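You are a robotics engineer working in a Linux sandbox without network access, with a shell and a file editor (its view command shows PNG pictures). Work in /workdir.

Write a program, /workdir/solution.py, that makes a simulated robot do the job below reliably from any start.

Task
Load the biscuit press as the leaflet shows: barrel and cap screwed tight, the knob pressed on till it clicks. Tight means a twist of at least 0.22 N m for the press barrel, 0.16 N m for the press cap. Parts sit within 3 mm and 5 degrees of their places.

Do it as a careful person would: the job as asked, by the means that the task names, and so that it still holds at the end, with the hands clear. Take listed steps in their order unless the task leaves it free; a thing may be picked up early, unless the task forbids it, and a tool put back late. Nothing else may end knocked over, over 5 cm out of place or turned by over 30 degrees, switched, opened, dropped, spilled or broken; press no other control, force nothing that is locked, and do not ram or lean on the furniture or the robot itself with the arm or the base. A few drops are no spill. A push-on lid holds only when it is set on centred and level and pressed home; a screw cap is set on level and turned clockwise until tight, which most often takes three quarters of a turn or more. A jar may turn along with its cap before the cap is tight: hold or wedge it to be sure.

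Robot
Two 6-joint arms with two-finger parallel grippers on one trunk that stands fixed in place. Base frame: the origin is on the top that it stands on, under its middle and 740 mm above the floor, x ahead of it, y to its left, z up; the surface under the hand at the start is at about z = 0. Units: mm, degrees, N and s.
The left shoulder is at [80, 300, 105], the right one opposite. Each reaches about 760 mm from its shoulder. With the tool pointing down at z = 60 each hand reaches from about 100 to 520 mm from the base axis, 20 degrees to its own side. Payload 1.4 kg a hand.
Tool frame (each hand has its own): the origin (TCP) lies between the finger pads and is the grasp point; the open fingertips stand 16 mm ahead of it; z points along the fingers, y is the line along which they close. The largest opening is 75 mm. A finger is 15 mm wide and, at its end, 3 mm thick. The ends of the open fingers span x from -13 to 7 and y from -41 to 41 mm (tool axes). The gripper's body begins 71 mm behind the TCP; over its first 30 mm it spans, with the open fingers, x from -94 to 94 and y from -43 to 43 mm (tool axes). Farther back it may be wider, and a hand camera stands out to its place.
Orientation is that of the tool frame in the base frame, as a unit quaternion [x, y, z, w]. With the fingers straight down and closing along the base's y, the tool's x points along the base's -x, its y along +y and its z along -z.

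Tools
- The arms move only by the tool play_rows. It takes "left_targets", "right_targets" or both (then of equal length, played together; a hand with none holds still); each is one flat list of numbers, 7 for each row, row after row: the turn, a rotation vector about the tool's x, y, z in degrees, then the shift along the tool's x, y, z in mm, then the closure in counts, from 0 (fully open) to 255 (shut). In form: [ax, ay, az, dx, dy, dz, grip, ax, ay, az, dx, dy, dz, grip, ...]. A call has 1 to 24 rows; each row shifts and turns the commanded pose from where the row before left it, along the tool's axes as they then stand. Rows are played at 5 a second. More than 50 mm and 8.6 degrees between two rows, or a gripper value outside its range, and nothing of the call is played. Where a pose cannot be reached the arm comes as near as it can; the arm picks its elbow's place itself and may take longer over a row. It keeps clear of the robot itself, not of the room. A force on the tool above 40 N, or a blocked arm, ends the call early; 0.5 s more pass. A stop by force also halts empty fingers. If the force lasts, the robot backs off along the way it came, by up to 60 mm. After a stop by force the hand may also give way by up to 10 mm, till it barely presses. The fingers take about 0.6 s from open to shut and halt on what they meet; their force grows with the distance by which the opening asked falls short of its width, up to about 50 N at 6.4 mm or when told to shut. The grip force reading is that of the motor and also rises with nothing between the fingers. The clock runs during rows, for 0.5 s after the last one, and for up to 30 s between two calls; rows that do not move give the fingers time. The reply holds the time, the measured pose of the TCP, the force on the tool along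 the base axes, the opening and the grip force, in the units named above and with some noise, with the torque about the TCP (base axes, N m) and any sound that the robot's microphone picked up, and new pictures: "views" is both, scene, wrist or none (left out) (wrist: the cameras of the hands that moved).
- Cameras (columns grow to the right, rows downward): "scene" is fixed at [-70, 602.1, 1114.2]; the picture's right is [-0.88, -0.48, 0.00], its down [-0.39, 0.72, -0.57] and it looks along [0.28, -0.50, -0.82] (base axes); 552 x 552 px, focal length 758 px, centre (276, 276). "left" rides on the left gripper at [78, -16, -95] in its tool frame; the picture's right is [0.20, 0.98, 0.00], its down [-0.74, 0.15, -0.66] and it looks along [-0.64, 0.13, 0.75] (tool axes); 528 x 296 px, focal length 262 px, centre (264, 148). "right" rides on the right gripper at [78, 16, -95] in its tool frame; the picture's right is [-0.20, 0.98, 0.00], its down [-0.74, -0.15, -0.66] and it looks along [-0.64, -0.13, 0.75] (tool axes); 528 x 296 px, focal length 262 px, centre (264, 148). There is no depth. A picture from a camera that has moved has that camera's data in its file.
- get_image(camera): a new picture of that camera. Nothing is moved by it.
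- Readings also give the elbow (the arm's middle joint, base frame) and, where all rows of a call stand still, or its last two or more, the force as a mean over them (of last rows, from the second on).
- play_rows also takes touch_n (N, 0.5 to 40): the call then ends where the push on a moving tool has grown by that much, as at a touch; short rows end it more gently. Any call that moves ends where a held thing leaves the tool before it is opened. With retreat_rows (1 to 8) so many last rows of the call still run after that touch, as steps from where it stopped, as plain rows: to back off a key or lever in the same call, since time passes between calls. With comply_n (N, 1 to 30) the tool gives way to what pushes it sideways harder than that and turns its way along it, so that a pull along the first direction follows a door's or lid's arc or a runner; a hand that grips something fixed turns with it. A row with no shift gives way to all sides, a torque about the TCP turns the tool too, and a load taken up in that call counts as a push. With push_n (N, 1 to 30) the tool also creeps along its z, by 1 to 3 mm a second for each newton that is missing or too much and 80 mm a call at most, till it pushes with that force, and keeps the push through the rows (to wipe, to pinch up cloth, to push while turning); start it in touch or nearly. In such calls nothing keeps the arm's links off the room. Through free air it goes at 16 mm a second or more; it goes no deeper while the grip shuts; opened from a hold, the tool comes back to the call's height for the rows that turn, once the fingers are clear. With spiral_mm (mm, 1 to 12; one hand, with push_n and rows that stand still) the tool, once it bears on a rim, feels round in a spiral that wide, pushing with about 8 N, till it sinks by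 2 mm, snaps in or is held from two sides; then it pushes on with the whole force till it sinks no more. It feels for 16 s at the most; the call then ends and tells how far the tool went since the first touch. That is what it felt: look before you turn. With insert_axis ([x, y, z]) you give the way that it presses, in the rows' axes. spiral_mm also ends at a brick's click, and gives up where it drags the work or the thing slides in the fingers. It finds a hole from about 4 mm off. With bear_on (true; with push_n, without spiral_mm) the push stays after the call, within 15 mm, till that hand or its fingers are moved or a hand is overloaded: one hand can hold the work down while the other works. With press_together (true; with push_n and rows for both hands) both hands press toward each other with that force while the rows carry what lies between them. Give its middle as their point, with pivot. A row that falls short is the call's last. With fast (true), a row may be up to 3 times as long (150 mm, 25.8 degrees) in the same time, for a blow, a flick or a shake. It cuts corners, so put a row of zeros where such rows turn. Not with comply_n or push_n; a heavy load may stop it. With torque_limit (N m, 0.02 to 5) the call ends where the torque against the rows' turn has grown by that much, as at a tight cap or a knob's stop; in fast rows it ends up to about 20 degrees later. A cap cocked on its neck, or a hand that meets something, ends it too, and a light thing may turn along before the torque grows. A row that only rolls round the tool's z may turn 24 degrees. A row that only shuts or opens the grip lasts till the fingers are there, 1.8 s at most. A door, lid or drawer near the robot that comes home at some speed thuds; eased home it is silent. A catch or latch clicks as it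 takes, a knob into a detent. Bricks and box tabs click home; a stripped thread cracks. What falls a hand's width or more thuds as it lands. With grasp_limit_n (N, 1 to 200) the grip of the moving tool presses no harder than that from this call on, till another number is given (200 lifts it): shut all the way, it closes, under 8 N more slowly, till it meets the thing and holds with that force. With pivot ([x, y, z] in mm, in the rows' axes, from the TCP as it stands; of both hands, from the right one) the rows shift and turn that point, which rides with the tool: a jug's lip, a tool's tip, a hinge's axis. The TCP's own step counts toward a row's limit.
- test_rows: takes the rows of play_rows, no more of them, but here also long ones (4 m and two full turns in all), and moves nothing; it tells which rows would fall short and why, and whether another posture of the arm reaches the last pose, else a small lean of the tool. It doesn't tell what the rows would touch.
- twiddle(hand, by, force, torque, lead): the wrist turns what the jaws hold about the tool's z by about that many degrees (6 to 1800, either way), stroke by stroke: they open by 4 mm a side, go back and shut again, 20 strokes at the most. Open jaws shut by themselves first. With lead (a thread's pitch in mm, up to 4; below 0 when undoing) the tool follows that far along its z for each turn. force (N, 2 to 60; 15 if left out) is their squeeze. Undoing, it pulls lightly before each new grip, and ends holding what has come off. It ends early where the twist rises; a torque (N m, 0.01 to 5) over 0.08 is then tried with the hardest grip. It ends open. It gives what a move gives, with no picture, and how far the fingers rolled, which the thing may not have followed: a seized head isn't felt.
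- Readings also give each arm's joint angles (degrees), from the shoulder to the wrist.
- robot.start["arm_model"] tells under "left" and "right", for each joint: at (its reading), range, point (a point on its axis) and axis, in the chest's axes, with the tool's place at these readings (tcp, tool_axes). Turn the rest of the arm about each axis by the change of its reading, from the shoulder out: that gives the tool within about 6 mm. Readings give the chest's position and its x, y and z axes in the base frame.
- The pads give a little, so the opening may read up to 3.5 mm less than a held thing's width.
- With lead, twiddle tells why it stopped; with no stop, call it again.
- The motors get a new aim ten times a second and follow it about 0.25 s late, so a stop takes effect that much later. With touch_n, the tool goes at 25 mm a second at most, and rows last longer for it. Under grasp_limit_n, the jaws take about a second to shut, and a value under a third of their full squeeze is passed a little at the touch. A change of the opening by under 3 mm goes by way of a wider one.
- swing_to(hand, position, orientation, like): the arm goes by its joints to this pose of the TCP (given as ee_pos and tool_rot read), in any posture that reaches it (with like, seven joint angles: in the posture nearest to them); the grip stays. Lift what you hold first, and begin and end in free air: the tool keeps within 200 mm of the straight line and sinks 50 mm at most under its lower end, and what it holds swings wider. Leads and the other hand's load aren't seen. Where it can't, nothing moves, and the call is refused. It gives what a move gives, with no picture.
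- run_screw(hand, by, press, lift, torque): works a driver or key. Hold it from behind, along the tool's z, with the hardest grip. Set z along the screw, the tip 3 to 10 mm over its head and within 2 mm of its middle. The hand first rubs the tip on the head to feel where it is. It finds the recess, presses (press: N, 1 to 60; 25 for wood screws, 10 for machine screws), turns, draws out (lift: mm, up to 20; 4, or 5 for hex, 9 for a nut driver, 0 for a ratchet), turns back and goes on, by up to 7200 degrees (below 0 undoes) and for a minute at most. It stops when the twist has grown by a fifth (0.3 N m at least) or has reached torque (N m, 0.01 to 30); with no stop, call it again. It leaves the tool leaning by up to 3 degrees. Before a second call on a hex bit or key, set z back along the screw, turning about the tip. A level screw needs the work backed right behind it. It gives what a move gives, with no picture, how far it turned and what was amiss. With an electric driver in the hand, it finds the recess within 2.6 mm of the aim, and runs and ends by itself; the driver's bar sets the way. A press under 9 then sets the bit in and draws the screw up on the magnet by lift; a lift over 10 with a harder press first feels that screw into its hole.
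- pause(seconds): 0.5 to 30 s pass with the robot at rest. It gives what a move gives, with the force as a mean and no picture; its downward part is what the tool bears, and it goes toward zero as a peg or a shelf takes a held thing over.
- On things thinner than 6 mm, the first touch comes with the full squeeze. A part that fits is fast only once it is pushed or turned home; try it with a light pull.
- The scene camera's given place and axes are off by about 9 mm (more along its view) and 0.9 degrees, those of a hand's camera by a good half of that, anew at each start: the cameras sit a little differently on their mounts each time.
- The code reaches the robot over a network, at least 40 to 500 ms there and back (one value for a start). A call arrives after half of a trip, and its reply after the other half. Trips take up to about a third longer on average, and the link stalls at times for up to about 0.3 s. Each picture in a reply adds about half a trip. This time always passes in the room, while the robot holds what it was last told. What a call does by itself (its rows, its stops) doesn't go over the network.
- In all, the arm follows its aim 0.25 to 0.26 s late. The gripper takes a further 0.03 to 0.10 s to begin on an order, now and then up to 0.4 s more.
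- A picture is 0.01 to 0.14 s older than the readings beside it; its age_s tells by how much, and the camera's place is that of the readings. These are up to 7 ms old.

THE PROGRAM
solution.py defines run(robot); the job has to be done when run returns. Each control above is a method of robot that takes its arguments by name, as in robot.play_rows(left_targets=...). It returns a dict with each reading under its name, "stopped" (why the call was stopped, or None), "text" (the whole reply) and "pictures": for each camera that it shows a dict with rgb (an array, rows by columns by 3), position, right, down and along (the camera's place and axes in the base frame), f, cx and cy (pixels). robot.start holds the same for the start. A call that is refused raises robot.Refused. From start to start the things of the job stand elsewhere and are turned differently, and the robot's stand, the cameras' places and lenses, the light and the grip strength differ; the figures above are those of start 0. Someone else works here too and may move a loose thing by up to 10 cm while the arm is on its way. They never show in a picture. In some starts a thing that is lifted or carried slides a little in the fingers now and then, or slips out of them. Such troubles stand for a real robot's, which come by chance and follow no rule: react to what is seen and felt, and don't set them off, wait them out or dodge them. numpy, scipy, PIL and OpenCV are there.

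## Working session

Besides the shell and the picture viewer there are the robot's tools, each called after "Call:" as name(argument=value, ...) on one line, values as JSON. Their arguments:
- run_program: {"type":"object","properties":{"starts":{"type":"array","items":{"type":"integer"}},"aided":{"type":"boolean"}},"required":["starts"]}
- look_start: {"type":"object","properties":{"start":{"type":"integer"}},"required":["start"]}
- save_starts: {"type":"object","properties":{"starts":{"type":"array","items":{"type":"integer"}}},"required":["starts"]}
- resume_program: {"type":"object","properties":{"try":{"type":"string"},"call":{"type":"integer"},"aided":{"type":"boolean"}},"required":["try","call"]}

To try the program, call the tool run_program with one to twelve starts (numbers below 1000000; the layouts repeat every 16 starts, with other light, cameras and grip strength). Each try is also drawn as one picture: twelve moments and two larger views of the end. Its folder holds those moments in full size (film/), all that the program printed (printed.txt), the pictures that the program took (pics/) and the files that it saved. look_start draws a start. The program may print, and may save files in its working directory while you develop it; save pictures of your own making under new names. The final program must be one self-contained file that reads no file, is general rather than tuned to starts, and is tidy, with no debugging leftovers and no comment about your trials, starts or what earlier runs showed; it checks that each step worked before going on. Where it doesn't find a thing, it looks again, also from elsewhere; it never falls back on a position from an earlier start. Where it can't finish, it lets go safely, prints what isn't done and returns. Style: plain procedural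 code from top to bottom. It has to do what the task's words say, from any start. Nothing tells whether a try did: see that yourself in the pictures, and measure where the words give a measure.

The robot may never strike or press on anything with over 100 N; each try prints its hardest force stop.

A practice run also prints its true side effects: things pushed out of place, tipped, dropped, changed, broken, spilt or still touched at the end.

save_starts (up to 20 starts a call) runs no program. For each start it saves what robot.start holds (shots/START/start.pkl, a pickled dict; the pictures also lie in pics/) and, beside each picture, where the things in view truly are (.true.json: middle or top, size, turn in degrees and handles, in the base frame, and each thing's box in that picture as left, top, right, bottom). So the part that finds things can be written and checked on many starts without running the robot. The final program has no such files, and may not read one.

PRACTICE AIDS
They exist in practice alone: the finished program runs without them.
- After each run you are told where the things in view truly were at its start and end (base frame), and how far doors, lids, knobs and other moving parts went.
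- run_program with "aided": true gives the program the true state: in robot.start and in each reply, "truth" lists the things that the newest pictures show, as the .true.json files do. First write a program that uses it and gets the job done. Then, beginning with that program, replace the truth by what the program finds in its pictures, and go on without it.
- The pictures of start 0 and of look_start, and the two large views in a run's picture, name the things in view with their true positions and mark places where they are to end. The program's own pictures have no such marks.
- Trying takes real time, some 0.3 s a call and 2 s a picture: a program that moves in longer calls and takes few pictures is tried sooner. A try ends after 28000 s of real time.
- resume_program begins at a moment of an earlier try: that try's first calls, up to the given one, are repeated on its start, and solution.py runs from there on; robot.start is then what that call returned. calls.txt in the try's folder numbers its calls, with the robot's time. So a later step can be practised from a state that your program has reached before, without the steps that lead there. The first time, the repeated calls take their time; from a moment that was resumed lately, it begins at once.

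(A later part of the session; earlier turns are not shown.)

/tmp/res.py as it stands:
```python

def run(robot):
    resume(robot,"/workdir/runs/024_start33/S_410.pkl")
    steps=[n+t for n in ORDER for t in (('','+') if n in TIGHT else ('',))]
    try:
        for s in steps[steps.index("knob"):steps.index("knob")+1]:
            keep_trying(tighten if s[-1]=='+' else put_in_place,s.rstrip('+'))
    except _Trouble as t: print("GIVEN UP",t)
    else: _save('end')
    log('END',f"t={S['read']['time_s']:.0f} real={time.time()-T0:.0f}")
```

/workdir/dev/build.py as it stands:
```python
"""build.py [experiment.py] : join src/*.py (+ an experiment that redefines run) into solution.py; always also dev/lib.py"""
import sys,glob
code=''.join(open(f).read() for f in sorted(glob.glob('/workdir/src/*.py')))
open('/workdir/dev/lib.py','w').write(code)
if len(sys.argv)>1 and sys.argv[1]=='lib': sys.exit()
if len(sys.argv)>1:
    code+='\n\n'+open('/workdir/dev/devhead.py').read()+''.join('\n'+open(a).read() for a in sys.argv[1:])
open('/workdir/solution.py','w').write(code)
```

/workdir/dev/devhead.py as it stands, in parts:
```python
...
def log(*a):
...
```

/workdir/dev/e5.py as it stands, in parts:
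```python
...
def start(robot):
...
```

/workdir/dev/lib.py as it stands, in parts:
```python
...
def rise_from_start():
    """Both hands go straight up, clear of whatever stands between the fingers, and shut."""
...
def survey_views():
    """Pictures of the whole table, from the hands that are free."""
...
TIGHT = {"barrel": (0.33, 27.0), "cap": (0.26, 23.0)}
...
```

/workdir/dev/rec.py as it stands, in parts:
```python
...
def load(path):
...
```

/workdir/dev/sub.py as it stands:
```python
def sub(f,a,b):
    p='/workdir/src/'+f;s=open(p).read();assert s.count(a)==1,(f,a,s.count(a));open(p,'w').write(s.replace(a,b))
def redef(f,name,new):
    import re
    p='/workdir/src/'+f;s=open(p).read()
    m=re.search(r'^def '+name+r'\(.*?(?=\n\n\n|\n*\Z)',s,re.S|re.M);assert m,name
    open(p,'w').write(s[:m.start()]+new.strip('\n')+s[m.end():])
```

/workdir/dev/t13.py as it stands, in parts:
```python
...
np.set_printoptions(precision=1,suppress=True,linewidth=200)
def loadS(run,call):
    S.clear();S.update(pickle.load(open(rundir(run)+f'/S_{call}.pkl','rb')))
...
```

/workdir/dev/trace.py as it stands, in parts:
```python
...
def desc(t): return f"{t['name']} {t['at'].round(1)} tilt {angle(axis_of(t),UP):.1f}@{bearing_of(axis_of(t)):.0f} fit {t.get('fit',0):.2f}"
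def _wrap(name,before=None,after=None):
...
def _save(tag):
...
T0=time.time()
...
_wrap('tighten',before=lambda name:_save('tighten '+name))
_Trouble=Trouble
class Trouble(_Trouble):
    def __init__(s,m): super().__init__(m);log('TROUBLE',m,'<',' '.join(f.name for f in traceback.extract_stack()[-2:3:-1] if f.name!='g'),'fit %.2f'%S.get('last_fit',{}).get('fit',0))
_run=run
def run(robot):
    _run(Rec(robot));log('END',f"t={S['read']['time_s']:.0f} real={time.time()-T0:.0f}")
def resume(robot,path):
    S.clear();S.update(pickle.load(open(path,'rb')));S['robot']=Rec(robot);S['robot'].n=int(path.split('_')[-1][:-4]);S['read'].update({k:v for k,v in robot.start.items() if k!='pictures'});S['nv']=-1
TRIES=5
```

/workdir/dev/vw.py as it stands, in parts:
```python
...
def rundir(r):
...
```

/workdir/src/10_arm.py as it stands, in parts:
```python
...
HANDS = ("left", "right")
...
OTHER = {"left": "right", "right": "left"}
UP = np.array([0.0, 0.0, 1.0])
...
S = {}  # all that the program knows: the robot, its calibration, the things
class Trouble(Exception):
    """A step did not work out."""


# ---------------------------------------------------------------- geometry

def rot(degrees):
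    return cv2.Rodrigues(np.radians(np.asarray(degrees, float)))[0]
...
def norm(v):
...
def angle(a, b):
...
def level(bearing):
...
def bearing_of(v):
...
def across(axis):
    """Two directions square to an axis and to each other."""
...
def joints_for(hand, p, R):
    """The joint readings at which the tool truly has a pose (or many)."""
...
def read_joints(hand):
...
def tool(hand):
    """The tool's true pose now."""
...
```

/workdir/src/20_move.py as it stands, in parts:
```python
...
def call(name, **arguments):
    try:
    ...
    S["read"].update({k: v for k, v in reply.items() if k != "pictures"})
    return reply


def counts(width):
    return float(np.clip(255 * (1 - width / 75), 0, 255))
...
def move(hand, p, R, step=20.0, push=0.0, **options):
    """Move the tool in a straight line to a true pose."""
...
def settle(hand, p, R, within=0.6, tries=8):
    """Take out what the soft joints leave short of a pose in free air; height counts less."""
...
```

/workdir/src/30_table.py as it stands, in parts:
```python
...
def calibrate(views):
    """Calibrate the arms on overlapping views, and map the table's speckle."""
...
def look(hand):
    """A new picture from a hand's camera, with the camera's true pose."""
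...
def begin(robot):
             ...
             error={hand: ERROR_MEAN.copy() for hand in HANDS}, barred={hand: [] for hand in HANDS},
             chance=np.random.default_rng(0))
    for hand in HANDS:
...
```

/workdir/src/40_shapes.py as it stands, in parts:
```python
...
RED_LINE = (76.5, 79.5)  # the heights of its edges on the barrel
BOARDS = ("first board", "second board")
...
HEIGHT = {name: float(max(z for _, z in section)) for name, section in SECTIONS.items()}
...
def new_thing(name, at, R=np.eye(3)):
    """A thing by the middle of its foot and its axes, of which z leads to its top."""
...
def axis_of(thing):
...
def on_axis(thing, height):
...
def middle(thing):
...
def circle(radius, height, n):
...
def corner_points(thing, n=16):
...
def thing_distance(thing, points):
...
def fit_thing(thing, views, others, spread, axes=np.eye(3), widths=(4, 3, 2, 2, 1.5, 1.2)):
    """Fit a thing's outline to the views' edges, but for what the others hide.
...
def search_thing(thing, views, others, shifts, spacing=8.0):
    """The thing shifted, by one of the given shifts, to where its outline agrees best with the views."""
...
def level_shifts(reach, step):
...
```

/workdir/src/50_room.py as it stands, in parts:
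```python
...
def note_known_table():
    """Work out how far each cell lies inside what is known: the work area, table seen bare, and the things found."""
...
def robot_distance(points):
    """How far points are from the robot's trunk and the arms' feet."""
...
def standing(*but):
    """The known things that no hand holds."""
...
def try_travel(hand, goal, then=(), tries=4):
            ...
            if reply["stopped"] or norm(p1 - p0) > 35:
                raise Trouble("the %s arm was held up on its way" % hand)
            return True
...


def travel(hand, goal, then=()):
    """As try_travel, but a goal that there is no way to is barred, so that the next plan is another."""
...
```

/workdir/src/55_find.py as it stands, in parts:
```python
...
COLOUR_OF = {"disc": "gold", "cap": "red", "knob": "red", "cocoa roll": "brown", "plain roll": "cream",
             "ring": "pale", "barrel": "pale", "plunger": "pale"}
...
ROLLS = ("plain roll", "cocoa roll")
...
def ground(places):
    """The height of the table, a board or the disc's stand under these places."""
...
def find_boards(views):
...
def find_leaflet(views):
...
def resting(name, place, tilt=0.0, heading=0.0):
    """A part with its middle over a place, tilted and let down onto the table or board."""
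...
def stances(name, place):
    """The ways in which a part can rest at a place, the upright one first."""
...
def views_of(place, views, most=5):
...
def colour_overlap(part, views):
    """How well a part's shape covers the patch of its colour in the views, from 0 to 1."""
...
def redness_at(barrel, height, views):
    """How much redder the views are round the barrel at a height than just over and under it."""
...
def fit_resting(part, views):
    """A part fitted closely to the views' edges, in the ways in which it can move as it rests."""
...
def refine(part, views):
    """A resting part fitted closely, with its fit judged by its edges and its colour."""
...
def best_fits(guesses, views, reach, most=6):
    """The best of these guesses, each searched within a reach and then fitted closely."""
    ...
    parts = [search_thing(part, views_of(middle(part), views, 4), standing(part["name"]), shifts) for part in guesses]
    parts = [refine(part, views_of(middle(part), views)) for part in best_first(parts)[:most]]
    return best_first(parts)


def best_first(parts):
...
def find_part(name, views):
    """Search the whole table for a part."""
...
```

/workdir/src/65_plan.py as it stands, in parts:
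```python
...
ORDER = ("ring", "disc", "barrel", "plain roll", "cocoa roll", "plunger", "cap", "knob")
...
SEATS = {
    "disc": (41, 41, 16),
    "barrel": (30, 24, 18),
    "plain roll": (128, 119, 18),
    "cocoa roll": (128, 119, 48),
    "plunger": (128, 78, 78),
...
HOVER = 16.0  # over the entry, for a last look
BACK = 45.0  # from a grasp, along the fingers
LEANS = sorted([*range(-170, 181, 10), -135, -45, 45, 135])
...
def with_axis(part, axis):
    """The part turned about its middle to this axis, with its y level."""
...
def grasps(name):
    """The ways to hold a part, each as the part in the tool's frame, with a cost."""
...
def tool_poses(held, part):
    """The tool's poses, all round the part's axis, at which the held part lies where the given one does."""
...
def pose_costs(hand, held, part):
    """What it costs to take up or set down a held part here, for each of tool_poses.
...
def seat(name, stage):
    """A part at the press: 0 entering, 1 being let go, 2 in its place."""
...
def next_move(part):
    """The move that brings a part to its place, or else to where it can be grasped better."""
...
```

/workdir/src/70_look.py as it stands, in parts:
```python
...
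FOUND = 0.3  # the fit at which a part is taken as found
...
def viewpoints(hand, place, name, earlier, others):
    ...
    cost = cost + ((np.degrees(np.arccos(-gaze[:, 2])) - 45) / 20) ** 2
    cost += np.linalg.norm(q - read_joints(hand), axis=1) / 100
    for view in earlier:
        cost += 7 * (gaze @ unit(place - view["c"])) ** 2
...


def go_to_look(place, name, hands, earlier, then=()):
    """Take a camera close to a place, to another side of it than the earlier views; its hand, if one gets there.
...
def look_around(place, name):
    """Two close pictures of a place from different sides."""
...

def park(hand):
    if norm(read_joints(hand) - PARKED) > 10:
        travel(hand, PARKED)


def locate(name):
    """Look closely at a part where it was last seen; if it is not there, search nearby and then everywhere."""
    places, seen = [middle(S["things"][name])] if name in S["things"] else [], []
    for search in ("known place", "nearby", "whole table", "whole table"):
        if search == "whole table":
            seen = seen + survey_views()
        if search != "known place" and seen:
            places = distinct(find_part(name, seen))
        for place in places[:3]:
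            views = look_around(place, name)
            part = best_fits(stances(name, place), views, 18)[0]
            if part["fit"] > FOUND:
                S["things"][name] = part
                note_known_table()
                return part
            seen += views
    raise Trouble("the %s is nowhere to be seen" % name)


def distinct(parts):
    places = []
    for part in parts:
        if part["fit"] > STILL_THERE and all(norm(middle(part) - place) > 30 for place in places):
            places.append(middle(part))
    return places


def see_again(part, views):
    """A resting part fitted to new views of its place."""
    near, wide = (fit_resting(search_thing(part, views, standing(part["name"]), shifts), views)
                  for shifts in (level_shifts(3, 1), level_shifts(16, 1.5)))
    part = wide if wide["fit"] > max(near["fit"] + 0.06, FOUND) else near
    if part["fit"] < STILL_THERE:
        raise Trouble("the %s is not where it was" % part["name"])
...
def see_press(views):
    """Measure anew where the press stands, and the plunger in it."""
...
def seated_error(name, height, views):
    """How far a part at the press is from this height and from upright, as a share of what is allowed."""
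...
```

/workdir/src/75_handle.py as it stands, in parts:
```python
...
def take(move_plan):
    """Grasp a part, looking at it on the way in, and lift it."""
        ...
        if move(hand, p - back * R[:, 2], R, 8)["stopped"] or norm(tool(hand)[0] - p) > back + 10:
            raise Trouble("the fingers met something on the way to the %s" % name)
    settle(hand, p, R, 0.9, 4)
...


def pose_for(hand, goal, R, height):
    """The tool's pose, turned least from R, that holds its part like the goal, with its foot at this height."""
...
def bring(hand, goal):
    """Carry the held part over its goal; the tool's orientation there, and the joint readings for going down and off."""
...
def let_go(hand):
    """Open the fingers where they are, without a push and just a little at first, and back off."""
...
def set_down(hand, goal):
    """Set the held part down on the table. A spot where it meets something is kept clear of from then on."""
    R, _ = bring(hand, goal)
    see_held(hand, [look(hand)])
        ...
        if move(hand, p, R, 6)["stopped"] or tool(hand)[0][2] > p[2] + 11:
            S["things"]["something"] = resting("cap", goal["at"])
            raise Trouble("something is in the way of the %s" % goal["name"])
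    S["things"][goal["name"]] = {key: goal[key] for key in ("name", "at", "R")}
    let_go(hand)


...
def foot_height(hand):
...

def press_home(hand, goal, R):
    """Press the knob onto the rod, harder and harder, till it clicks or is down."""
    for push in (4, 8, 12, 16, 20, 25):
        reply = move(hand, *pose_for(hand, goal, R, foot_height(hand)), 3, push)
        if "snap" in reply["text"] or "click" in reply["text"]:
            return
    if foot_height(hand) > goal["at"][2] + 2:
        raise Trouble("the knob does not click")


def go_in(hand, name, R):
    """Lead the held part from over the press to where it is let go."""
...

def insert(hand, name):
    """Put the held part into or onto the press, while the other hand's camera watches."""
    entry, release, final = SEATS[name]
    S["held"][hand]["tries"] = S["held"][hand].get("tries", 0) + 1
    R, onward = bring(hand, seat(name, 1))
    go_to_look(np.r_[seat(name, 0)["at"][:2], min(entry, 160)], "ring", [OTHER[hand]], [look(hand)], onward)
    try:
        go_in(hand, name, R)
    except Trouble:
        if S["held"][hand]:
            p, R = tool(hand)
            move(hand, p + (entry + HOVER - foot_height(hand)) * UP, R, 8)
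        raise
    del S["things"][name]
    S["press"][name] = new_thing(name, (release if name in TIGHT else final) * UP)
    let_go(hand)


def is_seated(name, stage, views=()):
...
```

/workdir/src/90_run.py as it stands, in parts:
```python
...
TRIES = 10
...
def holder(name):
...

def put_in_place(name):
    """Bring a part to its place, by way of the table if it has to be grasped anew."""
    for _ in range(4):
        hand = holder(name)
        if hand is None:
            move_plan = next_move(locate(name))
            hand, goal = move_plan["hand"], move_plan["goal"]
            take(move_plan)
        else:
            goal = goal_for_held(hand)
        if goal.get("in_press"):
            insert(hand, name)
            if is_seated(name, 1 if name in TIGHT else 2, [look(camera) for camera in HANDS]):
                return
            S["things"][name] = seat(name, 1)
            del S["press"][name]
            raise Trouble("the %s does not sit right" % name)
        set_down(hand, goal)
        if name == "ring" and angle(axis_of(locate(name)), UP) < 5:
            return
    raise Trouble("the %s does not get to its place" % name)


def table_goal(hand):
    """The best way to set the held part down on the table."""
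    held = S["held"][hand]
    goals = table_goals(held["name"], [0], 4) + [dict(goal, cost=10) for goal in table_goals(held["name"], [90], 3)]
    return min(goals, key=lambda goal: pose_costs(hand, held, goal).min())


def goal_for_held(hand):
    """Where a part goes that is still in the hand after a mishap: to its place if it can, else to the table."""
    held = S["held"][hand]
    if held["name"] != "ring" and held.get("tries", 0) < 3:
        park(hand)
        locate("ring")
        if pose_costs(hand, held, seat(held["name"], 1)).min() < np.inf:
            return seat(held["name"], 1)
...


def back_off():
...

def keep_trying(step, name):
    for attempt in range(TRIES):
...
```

```bash
cd /workdir/dev; python3 - <<'E'
from sub import *
sub('75_handle.py','''    """Set the held part down on the table. A spot where it meets something is kept clear of from then on."""
''','')
sub('75_handle.py','''            S["things"]["something"] = resting("cap", goal["at"])
            raise Trouble("something is in the way of the %s" % goal["name"])
''','''            raise Bump("something is in the way of the %s" % goal["name"])
''')
sub('75_handle.py','raise Trouble("the fingers met','raise Bump("the fingers met')
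sub('50_room.py','raise Trouble("the %s arm was held up','raise Bump("the %s arm was held up')
sub('10_arm.py','''    """A step did not work out."""
''','''    """A step did not work out."""


class Bump(Trouble):
    """A hand met something that was not known to be there."""
''')
redef('70_look.py','locate','''
def locate(name):
    """Look closely at a part where it was last seen; if it is not there, search nearby and then everywhere."""
    places, seen = [middle(S["things"][name])] if name in S["things"] else [], []
    for search in ("known place", "nearby", "whole table", "whole table"):
        if search == "whole table":
            seen = seen + survey_views()
        if search != "known place" and seen:
            places = distinct(find_part(name, seen))
        for place in places[:3]:
            views = look_around(place, name)
            part = best_fits(stances(name, place), views, 18)[0]
            if part["fit"] > FOUND:
                S["things"][name] = part
                note_known_table()
                return part
            seen += views
    raise Trouble("the %s is nowhere to be seen" % name)


def locate_at_press(name):
    """A part as it sits in or on the press, at any height and tilt; None if it was last seen elsewhere or is not there."""
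    if name == "ring" or name not in S["things"] or norm((S["things"][name]["at"] - seat(name, 2)["at"])[:2]) > 60:
        return None
    entry, _, final = SEATS[name]
    views = look_around(on_axis(seat(name, 1), 10 if name not in ROLLS else final - entry + 30), "ring")
    see_press(views)
    others, axes = standing(name), [UP] + [UP + 0.25 * level(bearing) for bearing in range(0, 360, 45)]
    shifts = np.concatenate([level_shifts(3, 3) + rise * UP for rise in np.arange(0, entry - final + 1, 2)])
    part = best_first([search_thing(with_axis(seat(name, 2), axis), views, others, shifts) for axis in axes])[0]
    part = fit_thing(part, views, others, [2, 2, 3, 5, 5, 0.1], widths=(3, 2, 1.5, 1.2))
    return dict(part, lift=entry + HOVER - part["at"][2]) if part["fit"] > FOUND else None
''')
E
sed -n '/^def seated_error/,$p' ../src/70_look.py | head -3; grep -n "def t12\|import" t12.py | head; cat t12.py | head -40
```

```text
def seated_error(name, height, views):
    """How far a part at the press is from this height and from upright, as a share of what is allowed."""
    expected = new_thing(name, [*S["things"]["ring"]["at"][:2], height])
1:from offl import *
2:import sys
from offl import *
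import sys
NEW=['009_start32']+[f'010_start{k}' for k in (33,34,35,36,37,38,39,40,41,42,46,47)]
if len(sys.argv)>2: NEW=[r for r in NEW if r[-2:] in sys.argv[2:]]
def hl(m): return f"{np.degrees(np.arctan2(-axis_of(m['held'])[0],-axis_of(m['held'])[2])):.0f}"
for run in NEW[int(sys.argv[1])::2]:
    recal(run,n=18);S['things']=pickle.load(open(f'cache/{run}_things.pkl','rb'));S['play']={h:np.zeros(6) for h in HANDS};o=[];t0=time.time()
    for name in ORDER:
        part=S['things'].get(name);s=f"{name[:4]}({angle(axis_of(part),UP):.0f})" if part else name
        for i in range(4):
            if part is None: break
            try: m=next_move(part)
            except Trouble: s+=' NONE';break
            g=m['goal'];s+=f" {m['hand'][0]}{m['cost']:.0f}@{hl(m)}"
            if g.get('in_press'): break
            part=S['things'][name]={k:g[k] for k in ('name','at','R')};s+=f">t{angle(axis_of(g),UP):.0f}"
            if name=='ring': s+=str(g['at'][:2].astype(int));break
        if name!='ring':
            S['things'].pop(name,0);S['press'][name]=new_thing(name,SEATS[name][2]*UP)
            if name in TIGHT:
                try: h,l,a,b=stroke_range(name);s+=f" T{h[0]}{l}:{a-b:.0f}"
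                except Trouble: s+=' TNONE'
        o.append(s)
    print(run[-2:],' | '.join(o),f'{time.time()-t0:.0f}s',flush=True)
```

```bash
cd /workdir/dev; python3 - <<'E'
from sub import *
import re
redef('55_find.py','refine','''
def fit_anyhow(part, views, reach, rise):
    """A part fitted at any tilt near its own, within a reach of its place and up to a rise over it."""
    others, axis, (a, b) = standing(part["name"]), axis_of(part), across(axis_of(part))
    axes = [axis] + [axis + x * a + y * b for x, y, _ in np.r_[circle(0.25, 0, 8), circle(0.5, 0, 12)]]
    shifts = np.concatenate([level_shifts(reach, 3) + z * UP for z in np.arange(0, rise, 2.5)])
    part = best_first([search_thing(with_axis(part, axis), views, others, shifts) for axis in axes])[0]
    return fit_thing(part, views, others, [3, 3, 3, 5, 5, 5], widths=(3, 2, 2, 1.5, 1.2))


def judged(part, views):
    """A fitted part, with its fit judged by its colour too."""
    name, share = part["name"], 1.0
    if COLOUR_OF[name] == "red":
        share = 0.2 + colour_overlap(part, views)
    elif name == "barrel":
        line = np.mean(RED_LINE)
        share = 1.0 if redness_at(part, line, views) >= redness_at(part, HEIGHT[name] - line, views) else 0.6
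    elif name != "ring":
        share = min(1.0, 0.3 + colour_overlap(part, views))
    return dict(part, fit=part["fit"] * share)
''')
sub('55_find.py','''    parts = [refine(part, views_of(middle(part), views)) for part in best_first(parts)[:most]]
    return best_first(parts)
''','''    parts = [(part, views_of(middle(part), views)) for part in best_first(parts)[:most]]
    return best_first([judged(fit_resting(part, near), near) for part, near in parts])
''')
sub('70_look.py','''            part = best_fits(stances(name, place), views, 18)[0]
            if part["fit"] > FOUND:
''','''            part = recognise(name, place, views)
            if part["fit"] > FOUND:
''')
p='/workdir/src/70_look.py';s=open(p).read()
a=s.index('def locate_at_press');b=s.index('def distinct')
s=s[:a]+s[b:]
s=s.replace('''def locate(name):''','''def recognise(name, place, views):
    """A part as close views show it near a place: resting as usual or, if that fits badly, leaning on something."""
    parts = best_fits(stances(name, place), views, 18)
    if 0.05 < parts[0]["fit"] < FOUND + 0.1:
        leaning = best_first([judged(fit_anyhow(part, views, 12, 20), views) for part in parts[:3]])[0]
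        if leaning["fit"] > max(parts[0]["fit"], FOUND) + 0.08:
            return leaning
    return parts[0]


def locate(name):''')
s=s.replace('''    cost += np.linalg.norm(q - read_joints(hand), axis=1) / 100
''','''    cost += np.linalg.norm(q - read_joints(hand), axis=1) / 100 + S["chance"].uniform(0, 1, len(q))
''')
open(p,'w').write(s)
sub('20_move.py','''    return reply


def counts''','''    S["clicked"] |= bool(re.search("snap|click", reply["text"]))
    return reply


def counts''')
sub('30_table.py','chance=np.random.default_rng(0))','chance=np.random.default_rng(0), clicked=False)')
redef('75_handle.py','press_home','''
def press_home(hand, goal, R):
    """Press the knob onto the rod, harder and harder, till it clicks or is down."""
    for push in (4, 8, 12, 16, 20, 25):
        if not S["clicked"]:
            move(hand, *pose_for(hand, goal, R, foot_height(hand)), 3, push)
    if not S["clicked"] and foot_height(hand) > goal["at"][2] + 2:
        raise Trouble("the knob does not click")
''')
redef('75_handle.py','insert','''
def insert(hand, name):
    """Put the held part into or onto the press, while the other hand's camera watches."""
    entry = SEATS[name][0]
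    S["held"][hand]["tries"] = S["held"][hand].get("tries", 0) + 1
    R, onward = bring(hand, seat(name, 1))
    go_to_look(np.r_[seat(name, 0)["at"][:2], min(entry, 160)], "ring", [OTHER[hand]], [look(hand)], onward)
    S["clicked"] = False
    try:
        go_in(hand, name, R)
    except Trouble:
        if S["held"][hand]:
            p, R = tool(hand)
            move(hand, p + (entry + HOVER - foot_height(hand)) * UP, R, 8)
        raise
    S["things"][name] = seat(name, 1)
    let_go(hand)
''')
redef('75_handle.py','is_seated','''
def is_at_press(name):
    """Whether a part was last seen at the press."""
    if name == "ring" or name not in S["things"]:
        return name in S["press"]
    return norm((S["things"][name]["at"] - S["things"]["ring"]["at"])[:2]) < 60


def is_seated(name, stage, views=()):
    """Whether a part sits at the press as it should, by the given views or else by new ones.

    If it does, it counts as a member of the press from then on.
    """
    height, last_seen = SEATS[name][stage], S["things"].pop(name, None)
    S["press"][name] = new_thing(name, height * UP)
    for fresh in (False, True, True):
        if fresh:
            views = look_around(seat(name, stage)["at"] + 10 * UP, "ring")
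        if views:
            see_press(views)
            if seated_error(name, height, views) < 1 or name == "knob" and S["clicked"]:
                return True
    if last_seen:
        S["things"][name] = last_seen
        del S["press"][name]
    return False


def find_at_press(name):
    """A part that is in or on the press but not in its place, as it sits there; None if it is not there."""
    entry, _, final = SEATS[name]
    views = look_around(seat(name, 1)["at"], "ring")
    part = fit_anyhow(seat(name, 2), views, 3, entry - final + 4)
    S["press"].pop(name, None)
    if part["fit"] > FOUND:
        S["things"][name] = dict(part, lift=entry + HOVER - part["at"][2])
        return S["things"][name]
    return None


def nudge(disc):
    """With the shut fingertips, draw a disc that leans on the ring's rim towards its low side, so that it drops in."""
    options = [(pose_costs(hand, held, seat("disc", 1)), hand, held) for hand, held in product(HANDS, grasps("disc"))]
    costs, hand, held = min(options, key=lambda option: option[0].min())
    way, R = level(bearing_of(axis_of(disc))), tool_poses(held, seat("disc", 1))[1][np.argmin(costs)]
    p = middle(disc) - 8 * way + 3 * UP - FINGERTIP * R[:, 2]
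    park(OTHER[hand])
    S["grip"][hand] = counts(0)
    travel(hand, joints_for(hand, p + 40 * UP, R))
    look(hand)
    settle(hand, p + 12 * UP, R)
    move(hand, p, R, 4, 2.0)
    move(hand, p + 8 * way - 3 * UP, R, 2, 2.0)
    move(hand, p + 8 * way + 40 * UP, R, 10)
''')
sub('65_plan.py','''BACK = 45.0''','''FINGERTIP = 16.0  # ahead of the TCP
BACK = 45.0''')
redef('90_run.py','survey','''
def find_parts(views):
    """Note where the views show the parts that are loose and in no hand."""
    for name in COLOUR_OF:
        if not holder(name) and not is_at_press(name):
            parts = find_part(name, views)
            if parts and parts[0]["fit"] > 0.25:
                S["things"][name] = parts[0]


def survey():
    """Calibrate the arms on a first look over the table, and find all things."""
    rise_from_start()
    views = survey_views()
    calibrate(views)
    find_boards(views)
    find_leaflet(views)
    find_parts(views)
    disc = S["things"].get("disc")
    if disc and disc["at"][2] > ground(disc["at"]) + 6:
        S["things"]["stand"] = new_thing("stand", [*disc["at"][:2], ground(disc["at"])])
    note_known_table()
''')
redef('90_run.py','put_in_place','''
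def put_in_place(name):
    """Bring a part to its place, by way of the table if it has to be grasped anew."""
    stage = 1 if name in TIGHT else 2
    for _ in range(4):
        hand, part = holder(name), None
        if hand is None and is_at_press(name):
            if is_seated(name, stage):
                return
            part = find_at_press(name)
        if part and name == "disc":
            nudge(part)
            continue
        if hand is None:
            move_plan = next_move(part or locate(name))
            hand, goal = move_plan["hand"], move_plan["goal"]
            take(move_plan)
        else:
            goal = goal_for_held(hand)
        if goal.get("in_press"):
            insert(hand, name)
            if is_seated(name, stage, [look(camera) for camera in HANDS]):
                return
        else:
            set_down(hand, goal)
            if name == "ring" and angle(axis_of(locate(name)), UP) < 5:
                return
    raise Trouble("the %s does not get to its place" % name)
''')
sub('90_run.py','''        park(hand)
        locate("ring")
''','')
sub('90_run.py','''    if held["name"] != "ring" and held.get("tries", 0) < 3:
        if pose_costs(hand, held, seat(held["name"], 1)).min() < np.inf:
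            return seat(held["name"], 1)
''','''    name = held["name"]
    if name != "ring" and held.get("tries", 0) < 3 and pose_costs(hand, held, seat(name, 1)).min() < np.inf:
        return seat(name, 1)
''')
redef('90_run.py','keep_trying','''
def recover(name, trouble):
    """After a mishap, get the hands free and look again at what may have moved."""
    back_off()
    for hand in HANDS:
        park(hand)
    if isinstance(trouble, Bump):
        find_parts(survey_views())
    if name != "ring":
        locate("ring")


def keep_trying(step, name):
    S["barred"], mishap = {hand: [] for hand in HANDS}, None
    for _ in range(TRIES):
        try:
            if mishap:
                recover(name, mishap)
            return step(name)
        except Trouble as trouble:
            print("Trying again, for", trouble)
            mishap = trouble
    raise Trouble("the %s could not be fitted" % name)
''')
E
python3 - <<'E'
p='/workdir/dev/trace.py';s=open(p).read()
a=s.index('_Trouble=Trouble');b=s.index('_run=run')
s=s[:a]+'''_Trouble=Trouble
def _init(s,m): Exception.__init__(s,m);log('TROUBLE',m,'<',' '.join(f.name for f in traceback.extract_stack()[-2:3:-1] if f.name!='g'),'fit %.2f'%S.get('last_fit',{}).get('fit',0))
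Trouble.__init__=_init
_wrap('fit_anyhow',after=lambda r,*a:log('   anyhow',desc(r)))
_wrap('nudge',before=lambda d:log('   nudge',desc(d)))
'''+s[b:]
s=s.replace("S['nv']=-1\n","S['nv']=-1;S.setdefault('clicked',False);note_known_table()\n")
open(p,'w').write(s)
E
python3 build.py lib; sed -i 's/^def loadS(run,call):/def loadS(run,call):\n    _loadS(run,call);S.setdefault("clicked",False);note_known_table()\ndef _loadS(run,call):/; s/^    beyond = .*/    beyond=-S["known"][cells(points, PLAN[0, 0], CELL, PLAN.shape[:2])]/' t13.py; time OMP_NUM_THREADS=1 python3 t14.py;  OMP_NUM_THREADS=1 python3 t15.py | head -3
```

```text
029_start63 right {'left': [], 'right': []} ring [261.9  66.1  -0.1] p [169.8 108.3  19.4] z [ 0.1  0.7 -0.7]
 now (array([-15., -32.,  98.,  74.,  90.,   0.]), 'room 11', [(76, 'robot', -7), (110, 'beyond', -7), (230, 'table', -7)]) 
 goal (array([ 71.,   1., 129.,   3.,  86.,   0.]), 'room 21', [(8, 'cap', -85), (14, 'barrel', -85), (25, 'plunger', -145)]) 
 other [-14.5 -32.   98.7  73.4  89.8  -0.2]
3
029_start62 right {'left': [], 'right': []} ring [238.5   1.4  -0.1] p [164.   80.6  29.9] z [ 0.2  0.5 -0.9]
 now (array([-15., -33.,  98.,  74.,  90.,   0.]), 'room 11', [(76, 'robot', -7), (109, 'beyond', -7), (229, 'table', -7)]) 
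 goal (array([ 75.,   6., 113.,  36.,  96.,   8.]), 'room 37', [(12, 'barrel', -101), (31, 'cocoa roll', -224), (31, 'robot', -11)]) 
 other [-15.4 -31.9  98.5  73.7  89.5  -0.2]
3
(array([75., 22., 88., 62., 88.,  0.]), 'room 26', [(21, 'barrel', -130), (31, 'ring', -224), (38, 'robot', -3)]) 3
(array([-14., -32.,  98.,  74.,  90.,   0.]), 'room 11', [(78, 'robot', -7), (112, 'beyond', -7), (166, 'other', -11)]) 3
[  20.4 -166.1   -0.2] [204.7  57.5   0.1]
(7, 'right', 0, 8, array([ 94., -18., 142.,  54.,  89.,  34.]), (7, 'robot', -78))
(7, 'right', 0, 9, array([ 97., -17., 141.,  54.,  89.,  22.]), (7, 'table', -217))
real	0m25.020s
user	0m24.365s
sys	0m0.492s
```

```bash
cd /workdir/dev; python3 - <<'E'
from sub import *
redef('75_handle.py','is_at_press','''
def is_at_press(name):
    """Whether a part was last seen at the press."""
    if name == "ring" or not {name, "ring"} <= set(S["things"]):
        return name in S["press"]
    return norm((S["things"][name]["at"] - S["things"]["ring"]["at"])[:2]) < 60
''')
E
python3 build.py lib; cat > t20.py <<'E'
from t13 import *
import re
def steps(run):
    return [(int(m[1]),m[2]) for m in re.finditer(r'\[(\d+)\] ===== (\w+ [a-z ]+) t=',open(rundir(run)+'/dev.txt').read())]
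rng=np.random.default_rng(int(sys.argv[1]));N=0
for n in (57,58,59,60,61,62,63,64,65,66,69,70)[int(sys.argv[1])::2]:
    run=f'029_start{n}';seen=set()
    for c,s in steps(run):
        name=s[4:]
        if not s.startswith('put') or name in seen: continue
        seen.add(name);loadS(run,c)
        if name not in S['things']: print(n,name,'not in survey');continue
        orig=S['things'][name]
        for k in range(6):
            pl=middle(orig)+rng.uniform(50,100)*level(rng.uniform(0,360));t=angle(axis_of(orig),UP);t=0 if t<45 else round(t/30)*30
            part=resting(name,pl,t,bearing_of(axis_of(orig)));pts=corner_points(part)
            if np.ptp(ground(np.r_[pts,[middle(part)]]))>0 or min(thing_distance(o,pts).min() for o in standing(name,*BOARDS))<10 or robot_distance(pts).min()<20: continue
            N+=1;S['things'][name]=part
            if not any(pose_costs(h,held,part).min()<np.inf for h in HANDS for held in grasps(name)):
                near=sorted((round(float(thing_distance(o,pts).min())),o['name']) for o in standing(name))[:3]
                print(n,name,t,middle(part).round(),near,flush=True)
print('N',N)
E
(OMP_NUM_THREADS=1 python3 t20.py 0 > /tmp/a0 2>&1 &  OMP_NUM_THREADS=1 python3 t20.py 1 > /tmp/a1 2>&1; wait); cat /tmp/a0 /tmp/a1
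```

```text
63 disc 0 [ 78. 208.   1.] [(17, 'first board'), (88, 'cap'), (88, 'knob')]
N 157
60 disc 0 [168. 263.   1.] [(6, 'second board'), (102, 'knob'), (180, 'ring')]
60 plain roll 90 [493. 342.  21.] [(15, 'leaflet'), (63, 'second board'), (255, 'knob')]
N 139
```

```bash
cd /workdir/dev; cat > go.py <<'E'
"""go.py RUN:CALL:FIRSTSTEP[:LASTSTEP] ... [extra.py]: build a solution that resumes (picks the case by its readings); steps like disc, barrel, barrel+ (tighten)"""
import sys,subprocess
from vw import rundir
cases=[(a.split(':')+['knob'])[:4] for a in sys.argv[1:] if ':' in a]
cases=[(f"{rundir(r)}/S_{c}.pkl",f,l) for r,c,f,l in cases]
open('/tmp/res.py','w').write(f'''
def run(robot):
    def far(case):
        r=pickle.load(open(case[0],'rb'))['read'];return abs(r['time_s']-robot.start['time_s'])+sum(norm(np.subtract(r[h+'_ee_pos'],robot.start[h+'_ee_pos'])) for h in HANDS)
    path,first,last=min({cases!r},key=far)
    resume(robot,path)
    steps=[n+t for n in ORDER for t in (('','+') if n in TIGHT else ('',))]
    try:
        for s in steps[steps.index(first):steps.index(last)+1]:
            keep_trying(tighten if s[-1]=='+' else put_in_place,s.rstrip('+'))
    except _Trouble as t: print("GIVEN UP",t)
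    else: _save('end')
    log('END',f"t={{S['read']['time_s']:.0f}} real={{time.time()-T0:.0f}}")
''')
subprocess.run(['python3','build.py','trace.py','/tmp/res.py']+[a for a in sys.argv[1:] if ':' not in a])
E
sed -i 's/^TRIES=5/TRIES=4/' trace.py; python3 go.py 029_start70:106:disc:disc 029_start63:446:knob 029_start66:430:cap:cap
```

```text
(no output)
```

Call:
resume_program(try="029_start70", call=106, aided=true)

```text
start 70: the program ran to its end; ended at 199 s after 14 calls; force stops 0; side effects: none; picture: runs/030_start70/film.png
truly, at the start (base frame, mm): press foot ring middle [228.0, 14.0, 15.0], turned -39.0 degrees; star disc middle [233.0, 206.0, 31.0], turned -91.0 degrees; plain dough roll middle [142.0, 215.0, 15.0], turned 155.0 degrees; cocoa dough roll middle [261.0, 118.0, 15.0], turned -139.0 degrees; press plunger middle [158.0, -137.0, 53.0], turned 52.0 degrees; press barrel middle [293.0, -247.0, 55.0], turned 165.0 degrees; press cap middle [372.0, 26.0, 12.0], turned 31.0 degrees; plunger knob middle [324.0, -8.0, 13.0], turned -122.0 degrees; dough board middle [301.0, 205.0, 15.0], turned -91.0 degrees; biscuit press leaflet middle [554.0, 146.0, 133.0], turned -90.0 degrees; press parts board middle [305.0, -140.0, 9.0], turned -90.0 degrees; pipette rack middle [265.0, 530.0, 15.0], turned -90.0 degrees; apple juice pipette middle [198.0, 529.0, 37.0], turned -90.0 degrees; four cup tin middle [265.0, 675.0, 14.0], turned -90.0 degrees; cake feeding leaflet middle [514.0, 725.0, 133.0], turned -90.0 degrees
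truly, at the end (base frame, mm): press foot ring middle [194.0, 34.0, 15.0], turned -50.0 degrees; star disc middle [191.0, 33.0, 24.0], turned -112.0 degrees; plain dough roll middle [142.0, 215.0, 15.0], turned 155.0 degrees; cocoa dough roll middle [261.0, 118.0, 15.0], turned -139.0 degrees; press plunger middle [158.0, -137.0, 53.0], turned 52.0 degrees; press barrel middle [293.0, -247.0, 55.0], turned 165.0 degrees; press cap middle [372.0, 26.0, 12.0], turned 31.0 degrees; plunger knob middle [324.0, -8.0, 13.0], turned -122.0 degrees; press parts board middle [305.0, -140.0, 9.0], turned -90.0 degrees; dough board middle [301.0, 205.0, 15.0], turned -91.0 degrees; biscuit press leaflet middle [554.0, 146.0, 133.0], turned -90.0 degrees
```

Call:
resume_program(try="029_start63", call=446, aided=true)

```text
start 63: the program ran to its end; ended at 891 s after 75 calls; force stops 0; side effects: none; picture: runs/031_start63/film.png
truly, at the start (base frame, mm): press foot ring middle [307.0, 73.0, 15.0], turned 94.0 degrees; star disc middle [187.0, 250.0, 31.0], turned -90.0 degrees; plain dough roll middle [356.0, 351.0, 15.0], turned 134.0 degrees; cocoa dough roll middle [100.0, -27.0, 15.0], turned 123.0 degrees; press plunger middle [214.0, -162.0, 71.0], turned 30.0 degrees; press barrel middle [361.0, -129.0, 73.0], turned -54.0 degrees; press cap middle [123.0, 65.0, 12.0], turned 119.0 degrees; plunger knob middle [193.0, 110.0, 13.0], turned -160.0 degrees; dough board middle [255.0, 250.0, 15.0], turned -90.0 degrees; press parts board middle [256.0, -129.0, 9.0], turned -88.0 degrees; biscuit press leaflet middle [519.0, 19.0, 133.0], turned -88.0 degrees; grape juice pipette middle [236.0, 579.0, 37.0], turned -90.0 degrees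; pipette rack middle [215.0, 580.0, 15.0], turned -90.0 degrees; grape juice pipette middle [192.0, 581.0, 37.0], turned -90.0 degrees; apple juice pipette middle [148.0, 579.0, 37.0], turned -90.0 degrees
truly, at the end (base frame, mm): press foot ring middle [281.0, 57.0, 15.0], turned 22.0 degrees; star disc middle [282.0, 57.0, 17.0], turned 118.0 degrees; plain dough roll middle [281.0, 55.0, 33.0], turned 21.0 degrees; cocoa dough roll middle [280.0, 56.0, 63.0], turned 7.0 degrees; press plunger middle [281.0, 57.0, 130.0], turned 39.0 degrees; press barrel middle [281.0, 57.0, 73.0], turned -100.0 degrees; press cap middle [281.0, 57.0, 128.0], turned 38.0 degrees; plunger knob middle [281.0, 57.0, 182.0], turned -67.0 degrees; dough board middle [255.0, 250.0, 15.0], turned -90.0 degrees; press parts board middle [256.0, -129.0, 9.0], turned -88.0 degrees; biscuit press leaflet middle [519.0, 19.0, 133.0], turned -88.0 degrees; grape juice pipette middle [236.0, 579.0, 37.0], turned -90.0 degrees; apple juice pipette middle [280.0, 580.0, 37.0], turned -90.0 degrees; grape juice pipette middle [192.0, 581.0, 37.0], turned -90.0 degrees; apple juice pipette middle [148.0, 579.0, 37.0], turned -90.0 degrees; pipette rack middle [215.0, 580.0, 15.0], turned -90.0 degrees
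```

Call:
resume_program(try="029_start66", call=430, aided=true)

```text
start 66: the program ran to its end; ended at 861 s after 92 calls; force stops 0; side effects: none; picture: runs/032_start66/film.png
truly, at the start (base frame, mm): press foot ring middle [136.0, 69.0, 15.0], turned 2.0 degrees; star disc middle [182.0, 219.0, 31.0], turned -96.0 degrees; plain dough roll middle [245.0, 320.0, 21.0], turned 174.0 degrees; press plunger middle [374.0, 62.0, 53.0], turned -176.0 degrees; press barrel middle [196.0, -146.0, 73.0], turned -161.0 degrees; press cap middle [90.0, -103.0, 12.0], turned 160.0 degrees; plunger knob middle [350.0, -84.0, 13.0], turned -47.0 degrees; press parts board middle [265.0, -176.0, 9.0], turned -87.0 degrees; dough board middle [250.0, 212.0, 15.0], turned -96.0 degrees; biscuit press leaflet middle [519.0, 30.0, 133.0], turned -92.0 degrees; pipette rack middle [215.0, 530.0, 15.0], turned -90.0 degrees; grape juice pipette middle [192.0, 531.0, 37.0], turned -90.0 degrees; apple juice pipette middle [148.0, 529.0, 37.0], turned -90.0 degrees; four cup tin middle [215.0, 675.0, 14.0], turned -90.0 degrees; cake feeding leaflet middle [464.0, 725.0, 133.0], turned -90.0 degrees
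truly, at the end (base frame, mm): press foot ring middle [223.0, 54.0, 15.0], turned -17.0 degrees; plain dough roll middle [223.0, 54.0, 33.0], turned 121.0 degrees; cocoa dough roll middle [224.0, 55.0, 63.0], turned 43.0 degrees; press plunger middle [223.0, 53.0, 130.0], turned 160.0 degrees; press barrel middle [223.0, 54.0, 73.0], turned -174.0 degrees; press cap middle [31.0, -163.0, 12.0], turned 166.0 degrees; plunger knob middle [350.0, -84.0, 13.0], turned -47.0 degrees; dough board middle [250.0, 212.0, 15.0], turned -96.0 degrees; pipette rack middle [215.0, 530.0, 15.0], turned -90.0 degrees; press parts board middle [265.0, -176.0, 9.0], turned -87.0 degrees; four cup tin middle [215.0, 675.0, 14.0], turned -90.0 degrees; biscuit press leaflet middle [519.0, 30.0, 133.0], turned -92.0 degrees
Trying again, for the left arm has no free way
Trying again, for the left arm has no free way
Trying again, for the right arm has no free way
Trying again, for the left arm has no free way
GIVEN UP the cap could not be fitted
```

```bash
cd /workdir; wc -l src/*.py; ls dev runs | head -100
```

```text
  184 src/10_arm.py
  101 src/20_move.py
  114 src/25_edges.py
  279 src/30_table.py
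  211 src/40_shapes.py
  191 src/50_room.py
  221 src/55_find.py
   40 src/60_survey.py
  136 src/65_plan.py
  160 src/70_look.py
  218 src/75_handle.py
   96 src/80_screw.py
  145 src/90_run.py
 2096 total
dev:
__pycache__
build.py
cache
cover.py
devhead.py
e1.py
e2.py
e3.py
e4.py
e5.py
e5a.py
e6.py
exp_common.py
f.sh
fing.py
fit0.py
fit1.py
fit2.py
fit3.py
go.py
kin.py
kin0.py
lg.py
lib.py
mont.py
offl.py
ortho.py
ov.py
prof.py
rec.py
rs.py
sc.py
sc2.py
sc3.py
sub.py
t1.py
t10.py
t11.py
t12.py
t13.py
t14.py
t15.py
t16.py
t17.py
t18.py
t19.py
t2.py
t20.py
t3.py
t4.py
t5.py
t6.py
t7.py
t8.py
t9.py
tab0.py
trace.py
vw.py
zoom.py

runs:
002_start11
003_start3
004_start3
004_start4
004_start8
005_start3
006_start3
007_start16
007_start17
007_start18
007_start20
007_start21
007_start22
007_start23
007_start24
008_start25
008_start26
008_start27
008_start28
008_start29
008_start30
008_start31
009_start32
010_start33
010_start34
010_start35
010_start36
010_start37
010_start38
010_start39
010_start40
010_start41
010_start42
010_start46
010_start47
011_start33
012_start33
013_start33
```

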